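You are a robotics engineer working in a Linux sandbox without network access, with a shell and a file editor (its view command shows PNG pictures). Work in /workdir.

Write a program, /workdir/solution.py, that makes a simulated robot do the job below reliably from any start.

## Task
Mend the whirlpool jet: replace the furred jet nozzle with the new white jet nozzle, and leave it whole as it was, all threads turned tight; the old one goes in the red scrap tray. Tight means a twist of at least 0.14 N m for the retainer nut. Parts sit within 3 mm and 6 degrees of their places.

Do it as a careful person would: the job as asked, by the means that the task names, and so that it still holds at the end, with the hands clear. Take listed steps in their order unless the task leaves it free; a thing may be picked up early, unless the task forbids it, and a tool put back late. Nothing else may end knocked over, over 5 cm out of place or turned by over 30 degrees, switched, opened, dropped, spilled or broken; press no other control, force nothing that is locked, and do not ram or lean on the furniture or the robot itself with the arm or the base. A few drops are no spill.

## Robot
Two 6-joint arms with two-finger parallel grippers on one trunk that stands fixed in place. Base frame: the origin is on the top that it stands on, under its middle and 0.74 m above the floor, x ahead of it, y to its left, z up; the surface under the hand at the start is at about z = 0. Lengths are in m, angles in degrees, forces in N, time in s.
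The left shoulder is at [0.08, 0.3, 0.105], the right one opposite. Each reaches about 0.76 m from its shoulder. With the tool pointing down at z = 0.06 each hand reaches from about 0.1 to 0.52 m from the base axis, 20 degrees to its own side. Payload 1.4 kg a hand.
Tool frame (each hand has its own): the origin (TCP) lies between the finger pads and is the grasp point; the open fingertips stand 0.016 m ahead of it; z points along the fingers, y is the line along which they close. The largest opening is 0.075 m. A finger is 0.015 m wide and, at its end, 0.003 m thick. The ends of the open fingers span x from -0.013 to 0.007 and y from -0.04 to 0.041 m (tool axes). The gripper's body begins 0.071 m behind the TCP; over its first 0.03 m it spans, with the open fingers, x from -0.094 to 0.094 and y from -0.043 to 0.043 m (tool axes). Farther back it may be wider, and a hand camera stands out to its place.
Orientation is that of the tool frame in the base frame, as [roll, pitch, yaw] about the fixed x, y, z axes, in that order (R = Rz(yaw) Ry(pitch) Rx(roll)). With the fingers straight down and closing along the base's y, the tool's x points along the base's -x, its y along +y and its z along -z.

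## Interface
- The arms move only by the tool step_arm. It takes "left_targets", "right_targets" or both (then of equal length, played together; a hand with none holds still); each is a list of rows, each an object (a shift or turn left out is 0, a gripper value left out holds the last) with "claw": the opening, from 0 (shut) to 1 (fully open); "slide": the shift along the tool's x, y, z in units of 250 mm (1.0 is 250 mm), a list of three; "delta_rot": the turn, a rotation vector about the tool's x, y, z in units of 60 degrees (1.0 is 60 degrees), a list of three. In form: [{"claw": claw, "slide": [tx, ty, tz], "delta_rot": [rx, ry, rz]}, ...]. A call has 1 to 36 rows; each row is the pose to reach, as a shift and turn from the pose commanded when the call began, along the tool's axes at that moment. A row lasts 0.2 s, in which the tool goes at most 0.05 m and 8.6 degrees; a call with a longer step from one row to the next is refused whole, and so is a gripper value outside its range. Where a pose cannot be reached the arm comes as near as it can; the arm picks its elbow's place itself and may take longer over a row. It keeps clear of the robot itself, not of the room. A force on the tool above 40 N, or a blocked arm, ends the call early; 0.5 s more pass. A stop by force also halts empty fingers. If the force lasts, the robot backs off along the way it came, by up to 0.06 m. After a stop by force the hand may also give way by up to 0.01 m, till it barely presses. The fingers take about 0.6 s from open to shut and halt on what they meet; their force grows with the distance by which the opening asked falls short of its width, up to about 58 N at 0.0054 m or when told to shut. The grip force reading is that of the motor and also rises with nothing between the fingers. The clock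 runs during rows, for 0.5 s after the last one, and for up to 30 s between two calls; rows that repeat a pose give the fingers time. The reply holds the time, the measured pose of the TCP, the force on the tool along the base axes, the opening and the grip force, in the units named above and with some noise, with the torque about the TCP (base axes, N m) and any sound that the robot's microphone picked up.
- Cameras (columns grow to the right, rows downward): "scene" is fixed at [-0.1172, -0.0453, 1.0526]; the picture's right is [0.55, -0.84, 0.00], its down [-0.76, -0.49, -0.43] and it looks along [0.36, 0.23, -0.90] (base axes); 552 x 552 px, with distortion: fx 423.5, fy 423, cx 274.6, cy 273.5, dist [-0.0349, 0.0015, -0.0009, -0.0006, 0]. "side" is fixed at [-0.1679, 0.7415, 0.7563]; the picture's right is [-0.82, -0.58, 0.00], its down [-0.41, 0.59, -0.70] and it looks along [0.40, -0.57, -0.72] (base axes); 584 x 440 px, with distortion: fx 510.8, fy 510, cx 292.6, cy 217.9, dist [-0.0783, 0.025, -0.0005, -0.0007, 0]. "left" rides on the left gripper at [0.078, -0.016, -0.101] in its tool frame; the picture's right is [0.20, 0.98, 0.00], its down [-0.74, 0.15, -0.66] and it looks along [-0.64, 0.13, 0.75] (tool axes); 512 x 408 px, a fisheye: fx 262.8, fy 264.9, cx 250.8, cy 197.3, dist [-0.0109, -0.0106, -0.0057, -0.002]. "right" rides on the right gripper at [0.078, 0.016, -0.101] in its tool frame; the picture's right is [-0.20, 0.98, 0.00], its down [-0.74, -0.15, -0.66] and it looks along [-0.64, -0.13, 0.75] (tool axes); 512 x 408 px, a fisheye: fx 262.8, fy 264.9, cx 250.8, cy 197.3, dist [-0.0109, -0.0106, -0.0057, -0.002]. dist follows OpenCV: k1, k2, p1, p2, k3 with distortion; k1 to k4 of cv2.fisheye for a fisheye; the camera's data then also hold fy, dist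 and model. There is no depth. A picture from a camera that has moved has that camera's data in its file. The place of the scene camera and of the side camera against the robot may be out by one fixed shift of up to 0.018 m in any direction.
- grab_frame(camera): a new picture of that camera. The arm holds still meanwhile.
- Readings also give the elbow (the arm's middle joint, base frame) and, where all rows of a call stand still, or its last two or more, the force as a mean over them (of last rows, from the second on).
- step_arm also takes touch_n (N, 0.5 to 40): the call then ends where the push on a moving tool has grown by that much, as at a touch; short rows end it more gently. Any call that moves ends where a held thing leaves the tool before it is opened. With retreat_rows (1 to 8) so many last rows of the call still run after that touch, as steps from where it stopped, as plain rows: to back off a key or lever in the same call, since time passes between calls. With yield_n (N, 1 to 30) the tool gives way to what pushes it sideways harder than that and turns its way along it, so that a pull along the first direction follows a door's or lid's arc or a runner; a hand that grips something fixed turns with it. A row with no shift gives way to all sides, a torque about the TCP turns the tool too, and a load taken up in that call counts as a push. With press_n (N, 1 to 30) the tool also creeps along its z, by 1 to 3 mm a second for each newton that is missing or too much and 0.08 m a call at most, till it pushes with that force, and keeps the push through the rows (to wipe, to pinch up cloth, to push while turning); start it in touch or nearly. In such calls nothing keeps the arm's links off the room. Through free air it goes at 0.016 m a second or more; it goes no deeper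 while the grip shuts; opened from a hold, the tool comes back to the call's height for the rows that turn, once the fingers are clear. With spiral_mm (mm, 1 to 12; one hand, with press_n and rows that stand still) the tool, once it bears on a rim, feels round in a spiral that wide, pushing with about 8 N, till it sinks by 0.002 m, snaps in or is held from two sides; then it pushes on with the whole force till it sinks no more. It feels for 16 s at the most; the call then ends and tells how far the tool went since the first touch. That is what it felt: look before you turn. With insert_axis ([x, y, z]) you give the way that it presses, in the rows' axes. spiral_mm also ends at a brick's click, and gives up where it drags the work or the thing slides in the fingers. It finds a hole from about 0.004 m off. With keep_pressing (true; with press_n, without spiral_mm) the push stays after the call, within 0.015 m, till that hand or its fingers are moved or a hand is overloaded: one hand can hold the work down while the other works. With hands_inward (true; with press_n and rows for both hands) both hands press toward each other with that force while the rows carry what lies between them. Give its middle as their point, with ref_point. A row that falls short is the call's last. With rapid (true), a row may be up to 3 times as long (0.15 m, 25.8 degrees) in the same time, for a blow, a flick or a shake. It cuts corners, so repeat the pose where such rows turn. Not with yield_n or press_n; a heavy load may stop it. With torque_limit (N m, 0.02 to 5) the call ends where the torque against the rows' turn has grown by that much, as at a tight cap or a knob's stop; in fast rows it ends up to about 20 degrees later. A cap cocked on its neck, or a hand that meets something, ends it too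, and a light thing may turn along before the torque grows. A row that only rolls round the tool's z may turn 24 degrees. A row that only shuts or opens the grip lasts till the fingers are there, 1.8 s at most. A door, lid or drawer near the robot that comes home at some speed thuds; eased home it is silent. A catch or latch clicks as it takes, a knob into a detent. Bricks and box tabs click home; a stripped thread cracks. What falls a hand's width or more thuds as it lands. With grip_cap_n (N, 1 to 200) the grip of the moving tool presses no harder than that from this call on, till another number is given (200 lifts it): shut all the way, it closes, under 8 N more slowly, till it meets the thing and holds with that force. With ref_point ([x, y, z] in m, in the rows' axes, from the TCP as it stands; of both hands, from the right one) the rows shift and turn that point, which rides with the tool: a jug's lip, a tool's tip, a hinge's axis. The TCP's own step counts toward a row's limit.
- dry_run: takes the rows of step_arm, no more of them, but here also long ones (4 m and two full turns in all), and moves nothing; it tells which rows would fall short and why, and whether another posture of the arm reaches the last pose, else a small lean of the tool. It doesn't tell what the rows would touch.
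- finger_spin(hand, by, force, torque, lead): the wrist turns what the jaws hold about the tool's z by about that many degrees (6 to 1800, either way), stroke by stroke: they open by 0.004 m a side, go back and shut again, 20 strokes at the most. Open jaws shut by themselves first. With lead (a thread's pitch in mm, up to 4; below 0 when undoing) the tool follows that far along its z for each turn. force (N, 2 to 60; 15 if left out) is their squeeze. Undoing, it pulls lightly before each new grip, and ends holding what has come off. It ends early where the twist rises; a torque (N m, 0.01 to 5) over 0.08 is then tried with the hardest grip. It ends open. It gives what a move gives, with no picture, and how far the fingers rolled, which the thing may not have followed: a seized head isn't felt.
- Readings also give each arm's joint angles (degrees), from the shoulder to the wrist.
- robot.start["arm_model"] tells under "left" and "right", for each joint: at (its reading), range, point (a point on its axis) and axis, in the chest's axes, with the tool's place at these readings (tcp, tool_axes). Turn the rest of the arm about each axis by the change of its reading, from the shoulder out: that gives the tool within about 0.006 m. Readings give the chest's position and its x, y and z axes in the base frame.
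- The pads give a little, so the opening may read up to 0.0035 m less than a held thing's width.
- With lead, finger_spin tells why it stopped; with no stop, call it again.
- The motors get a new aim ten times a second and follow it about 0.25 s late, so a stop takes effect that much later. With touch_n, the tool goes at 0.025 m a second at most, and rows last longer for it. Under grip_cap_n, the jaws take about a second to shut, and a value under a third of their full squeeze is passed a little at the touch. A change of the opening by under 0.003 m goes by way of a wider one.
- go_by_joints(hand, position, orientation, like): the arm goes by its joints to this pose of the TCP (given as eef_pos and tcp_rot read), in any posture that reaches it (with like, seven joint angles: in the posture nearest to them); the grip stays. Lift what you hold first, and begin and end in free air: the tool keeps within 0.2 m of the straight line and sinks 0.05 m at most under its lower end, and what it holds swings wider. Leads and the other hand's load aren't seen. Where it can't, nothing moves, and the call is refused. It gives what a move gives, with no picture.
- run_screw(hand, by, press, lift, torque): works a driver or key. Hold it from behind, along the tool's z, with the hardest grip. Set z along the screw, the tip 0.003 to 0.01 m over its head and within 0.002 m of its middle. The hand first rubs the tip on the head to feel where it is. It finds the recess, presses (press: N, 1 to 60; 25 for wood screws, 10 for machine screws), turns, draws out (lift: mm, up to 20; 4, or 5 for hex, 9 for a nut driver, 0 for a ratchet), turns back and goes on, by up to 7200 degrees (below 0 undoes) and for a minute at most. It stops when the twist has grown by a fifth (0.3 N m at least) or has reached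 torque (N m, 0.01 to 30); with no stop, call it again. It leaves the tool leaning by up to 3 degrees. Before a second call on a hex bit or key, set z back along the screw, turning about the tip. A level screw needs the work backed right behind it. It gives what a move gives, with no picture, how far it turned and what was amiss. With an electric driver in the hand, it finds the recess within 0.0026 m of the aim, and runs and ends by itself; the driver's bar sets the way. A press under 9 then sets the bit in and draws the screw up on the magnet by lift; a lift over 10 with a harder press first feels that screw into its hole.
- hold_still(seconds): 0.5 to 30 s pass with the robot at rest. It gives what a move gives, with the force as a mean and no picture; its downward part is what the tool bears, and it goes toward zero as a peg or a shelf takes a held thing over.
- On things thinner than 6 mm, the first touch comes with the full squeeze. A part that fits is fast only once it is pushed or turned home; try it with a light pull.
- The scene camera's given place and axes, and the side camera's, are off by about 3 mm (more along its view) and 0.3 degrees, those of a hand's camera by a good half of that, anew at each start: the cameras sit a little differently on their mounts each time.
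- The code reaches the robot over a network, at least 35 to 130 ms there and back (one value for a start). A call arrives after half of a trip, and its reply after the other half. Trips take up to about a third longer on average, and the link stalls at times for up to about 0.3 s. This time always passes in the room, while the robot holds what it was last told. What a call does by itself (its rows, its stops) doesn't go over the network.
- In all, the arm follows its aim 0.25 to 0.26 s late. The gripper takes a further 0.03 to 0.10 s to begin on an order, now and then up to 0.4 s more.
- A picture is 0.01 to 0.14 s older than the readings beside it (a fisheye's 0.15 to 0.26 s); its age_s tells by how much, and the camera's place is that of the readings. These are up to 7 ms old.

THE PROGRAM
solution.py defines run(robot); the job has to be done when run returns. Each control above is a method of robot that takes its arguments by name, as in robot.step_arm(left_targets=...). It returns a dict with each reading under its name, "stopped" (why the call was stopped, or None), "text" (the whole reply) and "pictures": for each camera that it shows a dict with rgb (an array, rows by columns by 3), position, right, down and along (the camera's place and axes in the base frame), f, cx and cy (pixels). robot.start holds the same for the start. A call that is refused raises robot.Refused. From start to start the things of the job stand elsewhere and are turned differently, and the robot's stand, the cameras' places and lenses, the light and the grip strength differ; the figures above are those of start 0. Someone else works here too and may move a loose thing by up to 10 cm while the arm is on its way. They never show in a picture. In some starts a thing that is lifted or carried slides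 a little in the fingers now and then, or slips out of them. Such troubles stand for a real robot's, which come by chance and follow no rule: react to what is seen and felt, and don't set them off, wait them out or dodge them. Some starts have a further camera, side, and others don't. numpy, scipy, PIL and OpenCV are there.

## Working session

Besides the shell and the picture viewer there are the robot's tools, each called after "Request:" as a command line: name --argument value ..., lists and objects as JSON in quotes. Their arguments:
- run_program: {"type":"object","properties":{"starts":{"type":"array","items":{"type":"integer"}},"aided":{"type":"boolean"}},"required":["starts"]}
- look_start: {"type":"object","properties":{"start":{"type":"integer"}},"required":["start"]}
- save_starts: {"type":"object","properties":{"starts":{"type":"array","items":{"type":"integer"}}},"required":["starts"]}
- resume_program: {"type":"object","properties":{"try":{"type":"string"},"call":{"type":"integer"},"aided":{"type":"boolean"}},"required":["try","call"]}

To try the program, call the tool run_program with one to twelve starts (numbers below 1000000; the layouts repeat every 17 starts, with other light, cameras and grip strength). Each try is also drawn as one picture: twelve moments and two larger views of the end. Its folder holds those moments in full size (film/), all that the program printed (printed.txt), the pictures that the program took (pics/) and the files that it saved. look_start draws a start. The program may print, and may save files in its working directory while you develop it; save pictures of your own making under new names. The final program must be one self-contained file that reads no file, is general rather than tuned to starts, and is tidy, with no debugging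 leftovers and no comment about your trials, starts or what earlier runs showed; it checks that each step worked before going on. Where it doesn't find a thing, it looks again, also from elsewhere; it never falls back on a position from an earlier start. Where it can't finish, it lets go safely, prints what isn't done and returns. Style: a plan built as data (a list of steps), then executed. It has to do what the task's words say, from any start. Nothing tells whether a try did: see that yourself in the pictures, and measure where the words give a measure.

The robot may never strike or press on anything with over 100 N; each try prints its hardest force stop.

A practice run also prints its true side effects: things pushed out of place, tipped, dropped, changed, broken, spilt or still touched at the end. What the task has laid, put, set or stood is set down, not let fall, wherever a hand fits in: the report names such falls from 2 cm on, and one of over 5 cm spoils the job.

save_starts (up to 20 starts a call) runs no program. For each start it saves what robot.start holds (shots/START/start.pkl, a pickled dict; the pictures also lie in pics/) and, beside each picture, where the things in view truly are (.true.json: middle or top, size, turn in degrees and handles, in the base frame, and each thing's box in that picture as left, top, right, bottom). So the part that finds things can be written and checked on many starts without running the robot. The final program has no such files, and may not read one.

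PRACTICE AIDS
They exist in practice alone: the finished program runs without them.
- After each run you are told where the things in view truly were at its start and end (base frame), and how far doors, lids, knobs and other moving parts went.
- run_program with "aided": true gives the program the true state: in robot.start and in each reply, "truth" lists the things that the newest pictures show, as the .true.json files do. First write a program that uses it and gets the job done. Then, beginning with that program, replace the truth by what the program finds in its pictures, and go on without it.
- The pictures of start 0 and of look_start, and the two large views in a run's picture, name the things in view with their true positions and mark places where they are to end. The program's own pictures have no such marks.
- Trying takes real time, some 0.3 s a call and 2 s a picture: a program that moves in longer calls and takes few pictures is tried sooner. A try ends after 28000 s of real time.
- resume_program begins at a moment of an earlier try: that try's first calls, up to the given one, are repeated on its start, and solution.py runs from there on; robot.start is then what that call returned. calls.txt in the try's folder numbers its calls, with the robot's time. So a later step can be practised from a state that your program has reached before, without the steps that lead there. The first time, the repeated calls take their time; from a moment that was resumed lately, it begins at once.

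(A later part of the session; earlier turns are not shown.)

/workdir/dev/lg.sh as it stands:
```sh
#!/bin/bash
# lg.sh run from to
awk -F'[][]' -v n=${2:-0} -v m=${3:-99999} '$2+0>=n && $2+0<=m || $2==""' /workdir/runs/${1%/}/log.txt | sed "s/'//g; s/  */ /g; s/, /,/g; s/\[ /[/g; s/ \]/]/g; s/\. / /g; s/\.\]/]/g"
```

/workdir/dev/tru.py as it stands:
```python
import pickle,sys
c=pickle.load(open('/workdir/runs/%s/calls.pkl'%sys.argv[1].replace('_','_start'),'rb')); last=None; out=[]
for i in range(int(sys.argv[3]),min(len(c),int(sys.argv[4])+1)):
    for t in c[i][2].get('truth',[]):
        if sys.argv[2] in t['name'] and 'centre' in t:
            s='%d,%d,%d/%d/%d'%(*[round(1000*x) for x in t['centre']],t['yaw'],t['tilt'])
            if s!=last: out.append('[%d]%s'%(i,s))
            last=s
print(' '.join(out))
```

```bash
cd /workdir && python3 dev/tru.py 019_26 "retainer" 262 345 | cut -c1-1200; dev/lg.sh 019_start26 266 345 | grep -v 'look S\| jet <\|fit_part' | cut -c1-210
```

```text
[262]229,186,100/-22/1 [263]229,185,97/-22/1 [265]230,186,91/-22/1 [266]230,186,87/-22/1 [267]230,187,81/-22/1 [268]230,187,80/-22/0 [269]230,187,79/-132/0 [270]230,187,79/148/0 [276]230,187,78/36/0 [277]230,187,78/-46/0 [278]230,187,78/-47/0 [283]230,187,78/-46/0 [284]230,187,77/-153/0 [285]230,187,77/124/0 [286]230,187,77/123/0 [287]230,187,77/124/0 [292]230,187,76/17/0 [293]230,187,76/-67/0 [299]230,187,75/-179/0 [300]230,187,75/98/0 [307]230,187,74/-8/0 [308]230,187,74/-22/0 [342]230,187,75/87/0 [343]230,187,75/168/0
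[266] mv t527 n6 <[232.6 185.9 97.5] z[1.1 0.2] y-117> lag [-0.3 -0.6 1.2 0.5 0.3 0] F [4.7 -0.7 2.5] Tz 0.01 w 48.0 
[267] mv t529 n7 <[232.9 187.6 91.9] z[0.9 0.4] y-116> lag [-0.5 -0.1 1.2 0.4 0.1 0.1] F [-0.5 -1.2 1.6] Tz 0.03 w 48.0 
[268] mv t531 n6 <[232.7 186.8 90.7] z[1 0.4] y-117> lag [-0.1 0.1 2 -0.4 0.2 0.1] F [4.1 -0.8 8] Tz -0.02 w 48.0 
[268] lower () -> -0.00111
[270] mv t543 n34 <[231.1 184 90.8] z[-0.4 -0.9] y52> lag [0.1 -0.1 1.9 0.2 1.1 0.7] F [3.5 -3.6 6.8] Tz 0.01 w 48.0 
[271] mv t545 n2 <[230.7 183.8 90.9] z[-0.5 -0.9] y52> lag [-0.3 0.1 0.3 0.7 0.3 0.1] F [0 1.1 0.7] Tz 0.03 w 48.0 
[272] mv t546 n3 <[230.7 183.8 91] z[-0.5 -0.9] y52> lag [-0.3 0.1 0.3 0.7 0.3 0.1] F [-0.8 0.7 -0.6] Tz 0.05 w 68.1 
[274] mv t554 n30 <[233.2 185.9 90.3] z[0.5 0.3] y-116> lag [-0.8 -0.3 1.2 1.2 -0.2 -0.7] F [4 -3 2.3] Tz 0.02 w 68.1 
[275] mv t557 n5 <[232.3 187 90.7] z[0.3 0.2] y-116> lag [-0.5 -0.2 1.2 1 -0.1 1.2] F [3.2 -1.9 1.9] Tz -0.07 w 47.8 
[277] mv t568 n34 <[231.2 184.1 91.1] z[-0.2 -0.5] y50> lag [-0.1 0.2 1.7 0.1 0.9 2.4] F [4.3 -4.1 6.1] Tz -0.04 w 48.0 
[278] mv t569 n2 <[231 184.1 91.2] z[-0.3 -0.5] y50> lag [-0.2 0.3 0.2 0.6 0.3 0.8] F [0.1 -0.3 -0.7] Tz 0.08 w 48.0 
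[279] mv t571 n3 <[231.7 184.6 91.5] z[-0.3 -0.4] y49> lag [-0 0.2 0.3 0.6 0.3 1.2] F [-1 -0.6 -0.9] Tz 0.06 w 67.9 
[281] mv t580 n30 <[233.5 187.5 88.7] z[0.3 0.3] y-117> lag [-0.4 -0.5 1.3 1.3 -0.2 1.1] F [4 -2.6 1.6] Tz 0.06 w 67.9 
[282] mv t581 n5 <[231.8 186.3 88.8] z[0 -0.1] y-118> lag [0.1 0 1.3 0.8 -0.1 1.1] F [1.7 -0.7 2.6] Tz 0.04 w 67.9 
[283] mv t584 n5 <[232 186 88.7] z[0.2 -0.1] y-118> lag [-0.1 0 1.3 0.9 -0.2 1.1] F [1.4 -0.4 3.2] Tz 0.01 w 46.9 
[285] mv t595 n33 <[231.3 184.5 88.6] z[-0.4 -0.6] y51> lag [0 0.1 1.8 0.1 1 2.3] F [4.3 -3 7.2] Tz -0.04 w 47.2 
[286] mv t596 n2 <[231.4 184.7 88.7] z[-0.6 -0.6] y50> lag [-0.2 0.2 0.3 0.6 0.3 0.9] F [0.3 -0.4 1.3] Tz 0.08 w 47.2 
[287] mv t598 n3 <[231.6 184.9 88.8] z[-0.6 -0.6] y50> lag [-0.1 0.2 0.3 0.6 0.3 1] F [0.2 -0.4 -0.3] Tz 0.06 w 67.7 
[289] mv t605 n30 <[233.2 187.7 86.7] z[0.2 0.4] y-117> lag [-0.4 -0.7 1.3 1.3 -0.2 0.9] F [4.2 -2.4 1.8] Tz 0.05 w 67.7 
[290] mv t608 n5 <[231.2 186.3 87.1] z[0 0.1] y-118> lag [-0.1 -0.7 1.3 0.8 -0.3 1] F [4.1 -1.1 1.6] Tz 0.06 w 67.7 
[291] mv t611 n5 <[231.9 185.9 87.3] z[0.3 -0.1] y-118> lag [-0.1 -0.7 1.3 1 -0.2 1.2] F [3.5 -1.1 1.5] Tz 0.00 w 48.2 
[293] mv t620 n33 <[231.5 184.4 86.7] z[-0.2 -0.5] y51> lag [-0.2 -0 1.7 0.3 0.7 2.1] F [5 -3.9 5.7] Tz -0.03 w 48.2 
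[294] mv t622 n2 <[231.5 184.5 86.8] z[-0.3 -0.5] y50> lag [-0.2 0.1 0.3 0.6 0.3 0.9] F [0.9 -2.1 1] Tz 0.08 w 48.2 
[295] mv t623 n3 <[231.8 184.7 86.8] z[-0.3 -0.5] y50> lag [-0.1 0.2 0.3 0.6 0.3 1.1] F [1 -1.3 0.1] Tz 0.05 w 68.3 
[297] mv t631 n30 <[232.7 187.2 86.6] z[0.3 0.3] y-117> lag [-0.5 -0.5 1.3 1.2 -0.2 1] F [3.6 -2.6 1.7] Tz 0.05 w 68.3 
[298] mv t633 n5 <[232.6 187.3 86.6] z[0.5 0.1] y-117> lag [-0.4 -0.3 1.1 1.4 -0.1 1.1] F [3.4 -1.6 1.9] Tz 0.04 w 47.7 
[300] mv t645 n34 <[230.6 183.1 86.4] z[-0.1 -0.7] y50> lag [-0.3 0.2 1.6 0.4 1.1 2.2] F [4 -4 5.7] Tz -0.02 w 47.2 
[301] mv t646 n2 <[230.5 183.3 86.5] z[-0.2 -0.7] y50> lag [-0.2 0.2 0.3 0.6 0.3 0.8] F [0 -1.1 0.7] Tz 0.10 w 47.2 
[302] mv t648 n3 <[230.8 183.5 86.5] z[-0.2 -0.7] y50> lag [-0.1 0.2 0.3 0.6 0.3 1.1] F [0.9 -1.8 -0.5] Tz 0.10 w 68.3 
[304] mv t656 n30 <[233.2 187.6 85.1] z[0.2 0.4] y-117> lag [-0.4 -0.7 1.4 1.2 -0.2 0.8] F [4.2 -2.5 2] Tz 0.06 w 68.3 
[305] mv t658 n5 <[231.8 186.1 85.5] z[-0.1 0] y-118> lag [-0.1 -0.1 1.5 0.7 -0.2 1.1] F [1.6 -0.9 2.4] Tz 0.08 w 68.3 
[306] mv t660 n5 <[232.1 185.9 85.4] z[-0 -0] y-118> lag [-0.2 -0.2 1.5 0.8 -0.2 1.2] F [1.7 -0.9 3] Tz -0.03 w 48.0 
[308] mv t669 n33 <[231.3 186 84.8] z[0.1 -1.1] y111> lag [5.8 -7.6 8.4 1.9 1 -51.7] F [-1.3 0.4 0.1] Tz -0.15 w 47.5 [stopped in row 5 (left hand): the torque grew by the amount asked; the commanded pose is no
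[309] mv t672 n30 <[230.9 185.5 84.8] z[-0.1 -0.5] y110> lag [3.7 -3.8 4.3 1.7 0.7 -26.3] F [-0.2 -0.6 0.8] Tz 0.12 w 47.4 [stopped in row 7 (left hand): the torque grew by the amount asked; the commanded pose 
[310] mv t674 n5 <[230.9 186.1 84.9] z[-0.1 -0.4] y110> lag [0.2 0.1 0.3 0.7 1 -1.4] F [1 -1.8 1.6] Tz 0.29 w 47.4 
[311] mv t677 n5 <[230.9 186 84.9] z[0 -0.4] y110> lag [0.3 0.2 0.3 0.8 0.9 -2.7] F [2.3 -1.9 2.3] Tz 0.53 w 47.4 
[311] tighten () -> True
[312] mv t678 n2 <[230.8 186.4 84.9] z[-0.1 -0.4] y110> lag [-0.1 0.1 0.4 0.8 0.3 -0] F [1.3 0 1.2] Tz 0.08 w 47.4 
[313] mv t679 n3 <[229.5 187.7 85.2] z[-0.4 -0.1] y110> lag [-0.1 0.1 0.4 0.3 0.2 -0.1] F [0.3 -0.7 0.9] Tz 0.02 w 68.0 
[314] mv t682 n7 <[224.1 192.5 114.3] z[-1.6 0.8] y111> lag [-0.2 -0.5 -1.3 0 0.3 0.2] F [-1.1 0.5 -3.9] Tz 0.01 w 68.0 
[315] find_plate () -> (<[237.3 193 38.3] z[1.3 0.2] y91>,0.759)
[315] see_fitted (retainer nut) -> None
[317] mv t685 n5 <[223 193.9 126.2] z[-2 1.1] y111> lag [-0.2 0.2 -1.3 1 0.3 0.2] F [-2.8 0.8 -3.5] Tz 0.03 w 68.0 
[318] mv t687 n6 <[238.6 194.4 126.6] z[0.1 0.2] y100> lag [-0.3 -0.6 -1.2 0.7 0.4 0.7] F [-0.9 -0.8 -3.6] Tz -0.03 w 68.0 
[319] mv t689 n5 <[235.6 194.8 118.1] z[-0.3 0.5] y101> lag [0.2 0.1 0.8 0.5 0.2 -0.2] F [2.4 -1.4 3] Tz -0.03 w 68.0 
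[320] see_fitted (retainer nut) -> None
[322] mv t694 n18 <[236.7 188.9 119.6] z[-0 0.3] y-160> lag [-0.1 -0 -1 0.8 -0.1 -0.5] F [-3.1 0.5 -3.6] Tz 0.02 w 68.0 
[323] see_fitted (retainer nut) -> None
[323] sits (retainer nut) -> False
[323] screw the retainer nut on tight: the retainer nut is tight but not home
[324] mv t696 n2 <[236.8 189.2 119.6] z[-0 0.3] y-160> lag [-0.1 0.1 0 0.8 0.2 0.4] F [-1 -0.1 0] Tz 0.09 w 68.0 
[325] mv t698 n6 <[236.4 189.4 134.7] z[-0 0.3] y-160> lag [-0.3 0.2 -1.1 1.2 0.1 0.6] F [-3.8 0.6 -3.8] Tz 0.07 w 68.0 
[325] ===== screw the retainer nut on tight
[328] mv t705 n26 <[240.9 180.4 132.5] z[-0.9 0.2] y51> lag [0.4 -0.2 0.3 1.4 -0.4 1.6] F [4.5 -2.6 3] Tz -0.05 w 68.0 
[329] mv t707 n6 <[244.4 176.4 102.2] z[0.9 -0.4] y53> lag [-0.1 1.5 3.3 -0.8 -0.6 -0.6] F [2.6 -3.5 15] Tz -0.05 w 67.9 
[330] find_plate () -> (<[232.5 184.3 56.6] z[-0.1 0.4] y1>,0.885)
[330] see_fitted (retainer nut) -> (1.6,0.468,0.589)
[331] mv t711 n8 <[242.6 178.2 104.7] z[5 -3.4] y53> lag [-0.3 2.6 2.5 1.7 -1.5 -0] F [0.9 -3.1 22.1] Tz 0.12 w 68.0 
[331] screw the retainer nut on tight: the fingers do not get round the retainer nut
[332] mv t713 n2 <[243.4 178.4 103.5] z[4.9 -3.1] y53> lag [-0.3 -0.2 0.1 0.9 -0.2 0.2] F [-3.6 -2.2 18.5] Tz 0.16 w 68.0 
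[333] mv t715 n7 <[236.7 186.3 109.5] z[0.3 1.4] y53> lag [-0.1 -2.7 -3.8 1.3 -0.1 0.3] F [-3.9 1.9 -3.6] Tz 0.03 w 68.3 
[333] ===== screw the retainer nut on tight
[335] mv t717 n5 <[233 185.6 110.3] z[0.3 -0.7] y53> lag [0.1 -0.2 1.1 0.5 -0.3 0.2] F [2.3 -4.1 2.9] Tz 0.06 w 68.3 
[336] see_fitted (retainer nut) -> (1.19,0.0105,0.641)
[337] mv t720 n9 <[234.3 186.3 84.5] z[-0.2 -0] y54> lag [0 0.9 0.9 0.8 -0.1 0] F [-0.8 -1.6 2.9] Tz 0.08 w 68.3 
[338] mv t722 n5 <[234.4 185.2 86.7] z[-0.1 -0.3] y53> lag [0.2 0.3 -0.9 1.3 0.1 0.3] F [-1.1 1.7 -3.6] Tz -0.02 w 68.3 
[339] mv t724 n5 <[232.2 187.2 83.7] z[-0.5 0.2] y53> lag [0.1 0.2 0.6 0.9 -0 0.1] F [3.5 -2.2 1.6] Tz -0.02 w 68.3 
[340] mv t726 n5 <[233.3 184.6 88.3] z[0.5 -0.7] y53> lag [-0 0.2 -1 0.8 0.1 0.1] F [-0 1.4 -3.5] Tz 0.00 w 68.3 
[341] mv t728 n5 <[232.4 185.6 89.4] z[0.2 -0.6] y53> lag [-0 0.2 -0.8 0.3 0.1 0] F [0.3 1.8 -1.4] Tz 0.04 w 46.9 
[343] mv t737 n34 <[231.5 184.9 88.9] z[-0.4 -0.6] y-116> lag [-0.5 -0.4 0.6 1.5 0.5 0.1] F [3.7 -4 0.4] Tz -0.04 w 46.9 
[344] mv t739 n6 <[230.6 185.2 89.4] z[-0.5 -0.6] y-116> lag [-0.2 -0.4 -2.5 2.6 0.1 0.3] F [-3.1 -2.6 -13] Tz 0.00 w 46.9 
[345] mv t740 n2 <[231.8 184.8 89.3] z[-0.4 -0.7] y-116> lag [-0.2 0.3 0 1 0.1 0.1] F [2 -3.9 -0.5] Tz 0.06 w 46.9 
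```

```bash
cd /workdir && wc -l src/*.py && cat src/p1_base.py src/p2_view.py
```

```text
  130 src/p1_base.py
  202 src/p2_view.py
  231 src/p3_things.py
  287 src/p4_arm.py
  287 src/p5_job.py
  514 src/p6_steps.py
 1651 total
"""Mend the whirlpool jet: swap the furred nozzle for the white one and rebuild the jet.

Lengths are in metres and angles in degrees. A pose is a 4 x 4 matrix in the base frame.
"""
import copy
import re
from contextlib import suppress
from dataclasses import dataclass
from functools import cached_property
from itertools import chain

import cv2
import numpy as np
from scipy.ndimage import map_coordinates
from scipy.optimize import least_squares
from scipy.spatial.transform import Rotation

X, Y, Z = np.eye(3)
MM = 0.001


class Trouble(Exception):
    """A step did not work out."""


# ---------------------------------------------------------------- geometry

def turn(vector):
    return cv2.Rodrigues(np.radians(np.asarray(vector, float)))[0]


def turn_of(rotation):
    return Rotation.from_matrix(rotation[:3, :3]).as_rotvec(degrees=True)


def frame(origin=(0, 0, 0), rotation=np.eye(3)):
    pose = np.eye(4)
    pose[:3, :3], pose[:3, 3] = rotation, origin
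    return pose


def inverse(pose):
    return frame(-pose[:3, :3].T @ pose[:3, 3], pose[:3, :3].T)


def apply(pose, points):
    return np.asarray(points) @ pose[:3, :3].T + pose[:3, 3]


def shifted(pose, shift):
    return frame(pose[:3, 3] + shift, pose[:3, :3])


def difference(pose, other):
    """Shift (mm) and turn (degrees) that lead from one pose to the other."""
    return np.r_[(other[:3, 3] - pose[:3, 3]) / MM, turn_of(other[:3, :3] @ pose[:3, :3].T)]


def length(vector):
    return np.linalg.norm(vector, axis=-1)


def unit(vector):
    return vector / (length(vector)[..., None] + 1e-12)


def angle_between(a, b):
    return np.degrees(np.arccos(np.clip(unit(a) @ unit(b), -1, 1)))


def heading(vector):
    return np.degrees(np.arctan2(vector[1], vector[0]))


def wrapped(angle, period=360):
    return (angle + period / 2) % period - period / 2


def ramp(values, zero, one):
    return np.clip((values - zero) / (one - zero), 0, 1)


def aligning(a, b):
    """The smallest rotation that takes direction a to direction b."""
    axis = np.cross(a, b)
    return turn(unit(axis if length(axis) > 1e-9 else np.cross(a, [0.6, 0.8, 0])) * angle_between(a, b))


def downward(yaw):
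    """Tool orientation with the fingers straight down and the wrist toward the given heading."""
    return turn(yaw * Z) @ np.diag([-1.0, 1.0, -1.0])


def span(reach, step):
    count = int(round(reach / step))
    return np.arange(-count, count + 1) * step


def grid(*axes):
    return np.stack(np.meshgrid(*axes, indexing='ij'), -1).reshape(-1, len(axes))


def patch(middle, reach, step):
    """Level places round a point."""
    offsets = grid(span(reach, step), span(reach, step), [0.0])
    return middle + offsets[length(offsets) <= reach + 1e-9]


def circle(radius, height, count):
    """Points and tangents of a level circle."""
    angles = np.linspace(0, 2 * np.pi, count, endpoint=False)
    out = np.c_[np.cos(angles), np.sin(angles), np.zeros(count)]
    return radius * out + height * Z, np.cross(Z, out)


def polyline(corners, step):
    """Points and tangents along straight edges, short of their corners."""
    pieces = []
    for a, b in zip(corners[:-1], corners[1:]):
        count = max(1, int(length(b - a) / step))
        pieces.append((a + np.outer((np.arange(count) + 0.5) / count, b - a), np.tile(unit(b - a), (count, 1))))
    return joined(pieces)


def joined(pieces):
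    return tuple(np.vstack(column) for column in zip(*pieces))


def rectangle(half, height):
    return np.array([[sx * half[0], sy * half[1], height] for sx, sy in [(-1, -1), (1, -1), (1, 1), (-1, 1), (-1, -1)]])


# ---------------------------------------------------------------- pictures

TABLE_WARMTH, TABLE_BRIGHTNESS = 0.195, 160


class View:
    """A picture with its camera's pose, its colour maps and a mask of what can be trusted in it."""

    DIRECTIONS = 12

    def __init__(self, picture, pose=None):
        self.lens = picture
        self.rgb = np.asarray(picture['rgb'], np.float32)
        self.pose = self.given_pose(picture) if pose is None else pose
        self.clear = np.zeros(self.rgb.shape[:2], np.uint8)
        self.clear[3:-3, 3:-3] = 1
        if picture.get('model') == 'fisheye':
            rows, columns = np.indices(self.clear.shape)
            self.clear[np.hypot(columns - picture['cx'], rows - picture['cy']) > 0.93 * picture['f']] = 0
        self.maps = {}

    @staticmethod
    def given_pose(picture):
        axes = np.array([picture['right'], picture['down'], picture['along']]).T
        return frame(picture['position'], Rotation.from_matrix(axes).as_matrix())

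    def copy(self):
        """The same picture with a mask of its own."""
        other = copy.copy(self)
        other.clear = self.clear.copy()
        return other

    @property
    def eye(self):
        return self.pose[:3, 3]

    def project(self, points):
        x, y, z = np.moveaxis(apply(inverse(self.pose), points), -1, 0)
        lens, k = self.lens, self.lens.get('dist', np.zeros(5))
        if lens.get('model') == 'fisheye':
            radius = np.hypot(x, y) + 1e-12
            angle = np.arctan2(radius, z)
            square = np.minimum(angle, 1.2) ** 2
            gain = angle * (1 + square * (k[0] + square * (k[1] + square * (k[2] + square * k[3])))) / radius
            u, v = x * gain, y * gain
        else:
            a, b = x / np.maximum(z, 1e-3), y / np.maximum(z, 1e-3)
            square = np.minimum(a * a + b * b, 1.5)
            gain = 1 + square * (k[0] + square * (k[1] + square * k[4]))
            u = a * gain + 2 * k[2] * a * b + k[3] * (square + 2 * a * a)
            v = b * gain + 2 * k[3] * a * b + k[2] * (square + 2 * b * b)
        return np.stack([lens['f'] * u + lens['cx'], lens.get('fy', lens['f']) * v + lens['cy']], -1)

    def cells(self, pixels):
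        rows, columns = self.clear.shape
        return (np.clip(np.rint(pixels[..., 1]), 0, rows - 1).astype(int),
                np.clip(np.rint(pixels[..., 0]), 0, columns - 1).astype(int))

    def sees(self, points):
        return self.clear[self.cells(self.project(points))] > 0

    def overlooks(self, points, slant=1.3):
        """Does the camera look down on these points steeply enough?"""
        return length((points - self.eye)[..., :2]) < slant * self.eye[2]

    def hide(self, points, margin=3):
        """Mask the convex outline of these points."""
        hull = cv2.convexHull(np.clip(self.project(points), -5000, 5000).astype(np.int32))
        cv2.fillPoly(self.clear, [hull], 0)
        cv2.polylines(self.clear, [hull], True, 0, 2 * margin + 1)

    def mean(self, image, points, least=0.0):
        """Mean of a map over the visible ones among the points; 0 where too few are visible."""
        cells = self.cells(self.project(points))
        seen = self.clear[cells]
        return (image[cells] * seen).sum(-1) / np.maximum(seen.sum(-1), 1) * (seen.mean(-1) >= least)

    @cached_property
    def smooth(self):
        """The picture with less grain, exposed so that the bare table is always equally bright."""
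        smooth = cv2.GaussianBlur(self.rgb, (0, 0), 0.8)
        wood = self.wooden(smooth)
        return smooth * (TABLE_BRIGHTNESS / np.median(smooth[wood].mean(-1)) if wood.sum() > 500 else 1)

    @staticmethod
    def red_over_blue(rgb):
        return (rgb[..., 0] - rgb[..., 2]) / (rgb.sum(-1) + 30)

    def wooden(self, rgb):
        return (abs(self.red_over_blue(rgb) - TABLE_WARMTH) < 0.085) & (rgb[..., 0] > 140)

    @cached_property
    def warmth(self):
        """Bare wood is at 1 and colourless things are near 0."""
        warmth, wood = self.red_over_blue(self.smooth), self.wooden(self.smooth)
        return warmth / (np.median(warmth[wood]) if wood.sum() > 500 else TABLE_WARMTH)

    @cached_property
    def brightness(self):
        return self.smooth.mean(-1) / TABLE_BRIGHTNESS

    @cached_property
    def grey(self):
        return ramp(self.warmth, 0.8, 0.5)

    @cached_property
    def pale(self):
        return self.grey * ramp(self.brightness, 0.4, 0.62)

    @cached_property
    def white(self):
        return ramp(self.warmth, 1.05, 0.75) * ramp(self.brightness, 0.55, 0.8)

    @cached_property
    def red(self):
        red, green, blue = np.moveaxis(self.smooth, -1, 0)
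        return ramp((red - green - 1.5 * abs(green - blue)) / (red + green + 20), 0.1, 0.18)

    @cached_property
    def brown(self):
        return ramp(self.warmth, 1.25, 1.5) * (1 - self.red)

    @cached_property
    def wood(self):
        """Glare makes the table brighter and less warm in like measure."""
        return ramp(self.warmth * self.brightness, 0.55, 0.7) * ramp(self.warmth, 1.9, 1.7) * ramp(self.brightness, 0.6, 0.75)

    @cached_property
    def foreign(self):
        return 1 - self.wood

    def channels(self, kind):
        red, green, blue = np.moveaxis(self.smooth, -1, 0)
        return {'plate': [blue - 0.75 * red], 'any': [(red + green + blue) / 3, red - blue]}[kind]

    def edge_map(self, kind, slack):
        """For each direction, from 0 to 1: is there an edge within so many pixels?"""
        if (kind, slack) not in self.maps:
            slopes = [np.gradient(channel) for channel in self.channels(kind)]
            total = np.sqrt(sum(down ** 2 + right ** 2 for down, right in slopes))
            disc = cv2.getStructuringElement(cv2.MORPH_ELLIPSE, (2 * slack + 1,) * 2)
            layers = []
            for angle in np.arange(self.DIRECTIONS) * np.pi / self.DIRECTIONS:
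                across = np.sqrt(sum((right * np.cos(angle) + down * np.sin(angle)) ** 2 for down, right in slopes))
                layer = (across / (total + 1e-3)) ** 10 * total ** 2 / (total ** 2 + 36)
                layers.append(cv2.GaussianBlur(cv2.dilate(layer.astype(np.float32), disc), (0, 0), 0.6 * slack + 0.3))
            self.maps[kind, slack] = np.array(layers)
        return self.maps[kind, slack]

    def normals(self, points, tangents):
        pixels = self.project(points)
        along = unit(self.project(points + 1e-4 * tangents) - pixels)
        return pixels, np.stack([along[..., 1], -along[..., 0]], -1)

    def edge_scores(self, points, tangents, shifts, kind='any', slack=1):
        """How well an outline meets the picture's edges under each of the shifts."""
        normals = self.normals(points, tangents)[1]
        layers = np.rint(np.arctan2(normals[:, 1], normals[:, 0]) / np.pi * self.DIRECTIONS).astype(int) % self.DIRECTIONS
        cells = self.cells(self.project(points + shifts[:, None]))
        return np.where(self.clear[cells], self.edge_map(kind, slack)[(layers, *cells)], 0.3).mean(-1)

    def nearest_edges(self, points, tangents, reach, kind):
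        """For each outline point: the edge next to it, the direction across, and how distinct it is."""
        pixels, normals = self.normals(points, tangents)
        steps = span(reach + 0.5, 0.125)
        probes = pixels[:, None] + normals[:, None] * steps[:, None]
        slope = np.sqrt(sum(
            (8 * np.gradient(map_coordinates(channel, [probes[..., 1], probes[..., 0]], mode='nearest'), axis=1)) ** 2
            for channel in self.channels(kind)))
        peak = (slope >= np.roll(slope, 1, 1)) & (slope >= np.roll(slope, -1, 1)) & (abs(steps) <= reach)
        best = np.argmax(peak * slope * np.exp(-0.5 * (steps / reach) ** 2), axis=1)
        each = np.arange(len(points))
        strength = (peak * slope)[each, best]
        return probes[each, best], normals, strength ** 2 / (strength ** 2 + 16)

    def fit(self, outline, pose, spread, kind='any', reaches=(4, 3, 2, 1.5)):
        """Fit a body's pose to the edges of the picture.

        outline(eye) gives the body's visible edges in its own frame; spread tells how far the pose may be off
        along (mm) and about (degrees) the body's axes. Returns the pose and the share of its edges that were met.
        """
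        def moved(change):
            return pose @ frame(change[:3] * MM, turn(change[3:]))

        def misses(change):
            off = np.sum((self.project(apply(moved(change), points)) - found) * normals, 1)
            return np.r_[off * np.sqrt(weights / (1 + (off / (0.25 * reach)) ** 2)), 0.7 * change / spread]

        change = np.zeros(6)
        for reach in reaches:
            now = moved(change)
            points, tangents = outline(apply(inverse(now), self.eye))
            seen = self.sees(apply(now, points))
            if seen.sum() < max(8, 0.3 * len(seen)):
                return pose, 0.0
            points, tangents = points[seen], tangents[seen]
            found, normals, weights = self.nearest_edges(apply(now, points), tangents @ now[:3, :3].T, reach, kind)
            change = least_squares(misses, change, method='lm', xtol=1e-4, ftol=1e-4).x
        off = np.sum((self.project(apply(moved(change), points)) - found) * normals, 1)
        return moved(change), float(np.mean(weights * (abs(off) < 0.7)))
```

```bash
cd /workdir && cat src/p3_things.py
```

```text
# ---------------------------------------------------------------- the things of the job

@dataclass(frozen=True)
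class Part:
    """A round part. Its frame has the origin in the middle of its foot and z along its axis."""
    name: str
    walls: tuple        # (radius, from, to) of its cylinders
    rims: tuple         # (radius, height) of its sharp circular edges
    ball: tuple         # (radius, height) of its ball, if it has one
    face: tuple         # (radius, height) of a circle that shows its colour
    colour: str         # the colour map in which it stands out
    grasp: float        # height over its foot at which the pads hold it
    width: float        # across the place where it is held
    opening: float      # of the fingers on the way to it
    squeeze: float      # N
    seat: float         # height of its foot over the plate when it is in place

    @property
    def height(self):
        return max(top for _, _, top in self.walls)

    @property
    def radius(self):
        return max([wall[0] for wall in self.walls] + list(self.ball[:1]))

    def contains(self, points, margin=0.0):
        radius, z = length(points[..., :2]), points[..., 2]
        inside = np.zeros(z.shape, bool)
        for wall, low, high in self.walls:
            inside |= (radius < wall + margin) & (z > low - margin) & (z < high + margin)
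        if self.ball:
            inside |= (np.hypot(radius, z - self.ball[1]) < self.ball[0] + margin) & (z > -margin)
        return inside

    def outline(self, eye):
        """Points and tangents of the edges that show from the eye."""
        pieces = [circle(radius, height, int(radius / (0.45 * MM)) + 8) for radius, height in self.rims]
        for radius, low, high in self.walls:
            if length(eye[:2]) > 1.5 * radius:
                for side in (-1, 1):
                    edge = radius * turn((heading(eye) + side * np.degrees(np.arccos(radius / length(eye[:2])))) * Z) @ X
                    pieces.append(polyline(np.array([edge + low * Z, edge + high * Z]), 3 * MM))
        if self.ball:
            radius, middle = self.ball[0], self.ball[1] * Z
            ahead = radius ** 2 / length(eye - middle)
            points, tangents = circle(np.sqrt(radius ** 2 - ahead ** 2), ahead, 44)
            facing = frame(middle, aligning(Z, eye - middle))
            pieces.append((apply(facing, points), tangents @ facing[:3, :3].T))
        points, tangents = joined(pieces)
        rays = points[:, None] + unit(eye - points)[:, None] * np.arange(1, 45)[:, None] * 1.5 * MM
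        shown = ~self.contains(rays, -0.3 * MM).any(1) & (points[:, 2] > -1e-6)
        return points[shown], tangents[shown]

    @cached_property
    def hull(self):
        rings = [(radius, z) for radius, low, high in self.walls for z in (low, high)]
        if self.ball:
            radius, middle = self.ball
            rings += [(np.sqrt(radius ** 2 - (z - middle) ** 2), z) for z in np.linspace(0, middle + 0.8 * radius, 6)]
        return np.vstack([circle(radius, z, 24)[0] for radius, z in rings])


def millimetres(*rows):
    return tuple(tuple(value * MM for value in row) for row in rows)


def nozzle(name, colour):
    return Part(name, walls=millimetres((7.7, 19.5, 36)), rims=millimetres((7.7, 36), (4.5, 36)), ball=(13 * MM, 9 * MM),
                face=(8 * MM, 12 * MM), colour=colour, grasp=30 * MM, width=14 * MM, opening=32 * MM, squeeze=20,
                seat=9 * MM)


RING = Part('trim ring', walls=millimetres((28.3, 3.2, 34), (31.8, 0, 3.2)),
            rims=millimetres((28.3, 34), (12.1, 34), (31.8, 0)), ball=(), face=(20 * MM, 34 * MM), colour='foreign',
            grasp=16 * MM, width=55.7 * MM, opening=75 * MM, squeeze=30, seat=0.0)
NUT = Part('retainer nut', walls=millimetres((24.25, 0, 20.4)), rims=millimetres((24.25, 20.4), (10.7, 20.4), (24.25, 0)),
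           ball=(), face=(17 * MM, 20 * MM), colour='grey', grasp=10.5 * MM, width=47.5 * MM, opening=68 * MM, squeeze=30,
           seat=8 * MM)
FURRED = nozzle('furred nozzle', 'brown')
WHITE = nozzle('white nozzle', 'white')

PLATE_HALF, PLATE_TOP, PLATE_THICKNESS = np.array([50, 55.9]) * MM, 56 * MM, 3.5 * MM
BOARD_HALF, BOARD_TOP = np.array([51, 77]) * MM, 12 * MM
BOSS_RADIUS, BOSS_HEIGHT = 19.5 * MM, 19 * MM
TRAY_HALF, TRAY_RIM, TRAY_FLOOR = np.array([42.5, 60]) * MM, 26 * MM, 4 * MM


def plate_outline(eye):
    """The plate's border: of a side that faces the eye, the lower edge shows."""
    corners, pieces = rectangle(PLATE_HALF, 0), []
    for a, b in zip(corners[:-1], corners[1:]):
        facing = np.cross(b - a, Z) @ (eye - a) > 0
        pieces.append(polyline(np.array([a, b]) - facing * PLATE_THICKNESS * Z, 3.5 * MM))
    return joined(pieces)


@dataclass
class Block:
    """An upright prism on the table that the hand has to keep clear of."""
    pose: np.ndarray
    half: np.ndarray
    top: float
    rounding: float = 0.0

    @classmethod
    def round(cls, place, radius, top):
        return cls(frame(place), np.array([radius, radius]), top, radius)

    def distance(self, points):
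        beyond = abs(apply(inverse(self.pose), points)[..., :2]) - self.half + self.rounding
        aside = length(np.maximum(beyond, 0)) + np.minimum(beyond.max(-1), 0) - self.rounding
        over = points[..., 2] - self.top
        return np.hypot(np.maximum(aside, 0), np.maximum(over, 0)) + np.minimum(np.maximum(aside, over), 0)

    @property
    def hull(self):
        rim = circle(self.rounding, 0, 20)[0] if self.rounding else polyline(rectangle(self.half, 0), 5 * MM)[0]
        foot = apply(self.pose, rim) * [1, 1, 0]
        return np.vstack([foot, foot + self.top * Z])


class Table:
    """Where the table is bare and where something unknown stands on it, by the vote of several pictures."""

    CELL = 4 * MM
    XS, YS = np.arange(-0.1, 0.7, CELL), np.arange(-0.8, 0.8, CELL)

    def __init__(self, views):
        points = grid(self.XS, self.YS, [0.0]).reshape(len(self.XS), len(self.YS), 3)
        self.seen, self.bare = np.zeros((2, *points.shape[:2]))
        for view in views:
            cells = view.cells(view.project(points))
            visible = (view.clear[cells] > 0) & view.overlooks(points, 1.5)
            self.seen += visible
            self.bare += visible * view.wood[cells]
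        unknown = self.without_specks(self.bare < 0.45 * self.seen)
        unknown |= ~self.without_specks(~unknown, 7)
        self.to_unknown = self.distances(unknown)
        self.to_doubtful = self.distances(unknown | self.without_specks(self.seen == 0))
        self.to_beyond = self.distances(self.without_specks(unknown, 23))

    def side(self, y):
        """The y, outward from this one, beyond which the table does not go on."""
        rows, columns = (self.XS > 0.03) & (self.XS < 0.33), np.flatnonzero(self.YS / y > 1)[::-int(np.sign(y))]
        votes = np.where(self.seen > 0, 0.25 - self.bare / np.maximum(self.seen, 1), 0)[rows][:, columns].sum(0)
        return self.YS[columns[np.cumsum(votes - 0.01).argmax()]]

    @staticmethod
    def without_specks(mask, size=5):
        disc = cv2.getStructuringElement(cv2.MORPH_ELLIPSE, (size, size))
        return cv2.morphologyEx(mask.astype(np.uint8), cv2.MORPH_OPEN, disc) > 0

    def distances(self, mask):
        outside, inside = (cv2.distanceTransform(side.astype(np.uint8), cv2.DIST_L2, 5) for side in (~mask, mask))
        return np.minimum((outside - inside) * self.CELL, 1.0)

    def read(self, field, points):
        cells = (points[..., :2] - [self.XS[0], self.YS[0]]) / self.CELL
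        return map_coordinates(field, np.moveaxis(cells, -1, 0), order=1, mode='nearest')

    def distance(self, points):
        """To what is unknown, which is taken to be the taller the wider it is."""
        aside, over = self.read(self.to_unknown, points), points[..., 2] - 50 * MM
        return np.maximum(aside, np.minimum(over, (over + 3 * (aside + 20 * MM)) / 3.2))


# ---------------------------------------------------------------- finding things in pictures

def find_rectangle(view, image, half, height, places):
    """The level rectangle that the colour map fills best, and a score up to 1."""
    places = places * [1, 1, 0] + height * Z
    rough = (view.mean(image, places[:, None] + circle(0.85 * min(half), 0, 16)[0], 0.3)
             - view.mean(image, places[:, None] + circle(1.15 * length(half), 0, 16)[0]))
    places = places[np.argsort(-rough)[:300]]
    inner, outer = (polyline(rectangle(half + margin, 0), 12 * MM)[0] for margin in (-7 * MM, 7 * MM))
    yaws = np.arange(-90, 90, 5)
    scores = np.array([view.mean(image, places[:, None] + inner @ turn(yaw * Z).T, 0.5)
                       * view.mean(1 - image, places[:, None] + outer @ turn(yaw * Z).T, 0.5) for yaw in yaws])
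    rows, columns = np.nonzero(scores >= scores.max() - 0.02)
    near = length(places[columns] - places[scores.max(0).argmax()]) < 20 * MM
    yaw = np.degrees(np.angle(np.exp(2j * np.radians(yaws[rows[near]])).mean())) / 2
    pose = frame(places[columns[near]].mean(0), turn(yaw * Z))
    return pose, scores.max() * np.sqrt(view.sees(apply(pose, outer)).mean())


def in_tray(view, place):
    """Does red show all round this place?"""
    return view.mean(view.red, place + circle(24 * MM, 0, 24)[0], 0.25) > 0.7


def fit_plate(view, guess):
    """The plate's pose near a good guess, and the share of its border that was met."""
    shifts = grid(span(8 * MM, MM), span(8 * MM, MM), span(6 * MM, 3 * MM))
    points, tangents = plate_outline(apply(inverse(guess), view.eye))
    scores = view.edge_scores(apply(guess, points), tangents @ guess[:3, :3].T, shifts, 'plate', 2)
    return view.fit(plate_outline, shifted(guess, shifts[scores.argmax()]), np.array([6, 6, 6, 3, 3, 3]), 'plate',
                    (7, 5, 3, 2, 1.5))


def find_plate(view, near):
    """The same from a poor guess; the plate is almost square, so both ways round are tried."""
    rough, _ = find_rectangle(view, view.pale, PLATE_HALF, PLATE_TOP, patch(near, 60 * MM, 3 * MM))
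    fits = [fit_plate(view, rough @ frame(rotation=turn(yaw * Z))) for yaw in (0, 90)]
    return max((fit_plate(view, pose) for pose, _ in fits), key=lambda fit: fit[1])


def fit_part(view, part, guess, reach, spread):
    """The part's pose within reach (along its own axes) of a guess, and the share of its edges that were met."""
    shifts = grid(*[span(extent, MM) for extent in reach]) @ guess[:3, :3].T
    points, tangents = part.outline(apply(inverse(guess), view.eye))
    scores = view.edge_scores(apply(guess, points), tangents @ guess[:3, :3].T, shifts)
    scores -= 0.02 * length(shifts) / length(np.array(reach))
    return view.fit(part.outline, shifted(guess, shifts[scores.argmax()]), np.array([*spread, 0.01]))


def part_scores(view, part, rotation, places, slack=1):
    """For each place of its foot, from 0 to 1: does the part stand there, turned like this?"""
    colour = view.mean(getattr(view, part.colour), places[:, None] + circle(*part.face, 10)[0] @ rotation.T, 0.5)
    scores = np.zeros(len(places))
    colour = ramp(colour, 0.2, 0.7)
    likely = np.flatnonzero(colour > 0.3)
    tiles = np.floor(places[likely, :2] / (0.2 * view.eye[2])) @ [1, 1000]
    for tile in np.unique(tiles):
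        some = likely[tiles == tile]
        pose = frame(places[some].mean(0), rotation)
        points, tangents = part.outline(apply(inverse(pose), view.eye))
        scores[some] = view.edge_scores(points @ rotation.T, tangents @ rotation.T, places[some], slack=slack)
    return scores * colour
```

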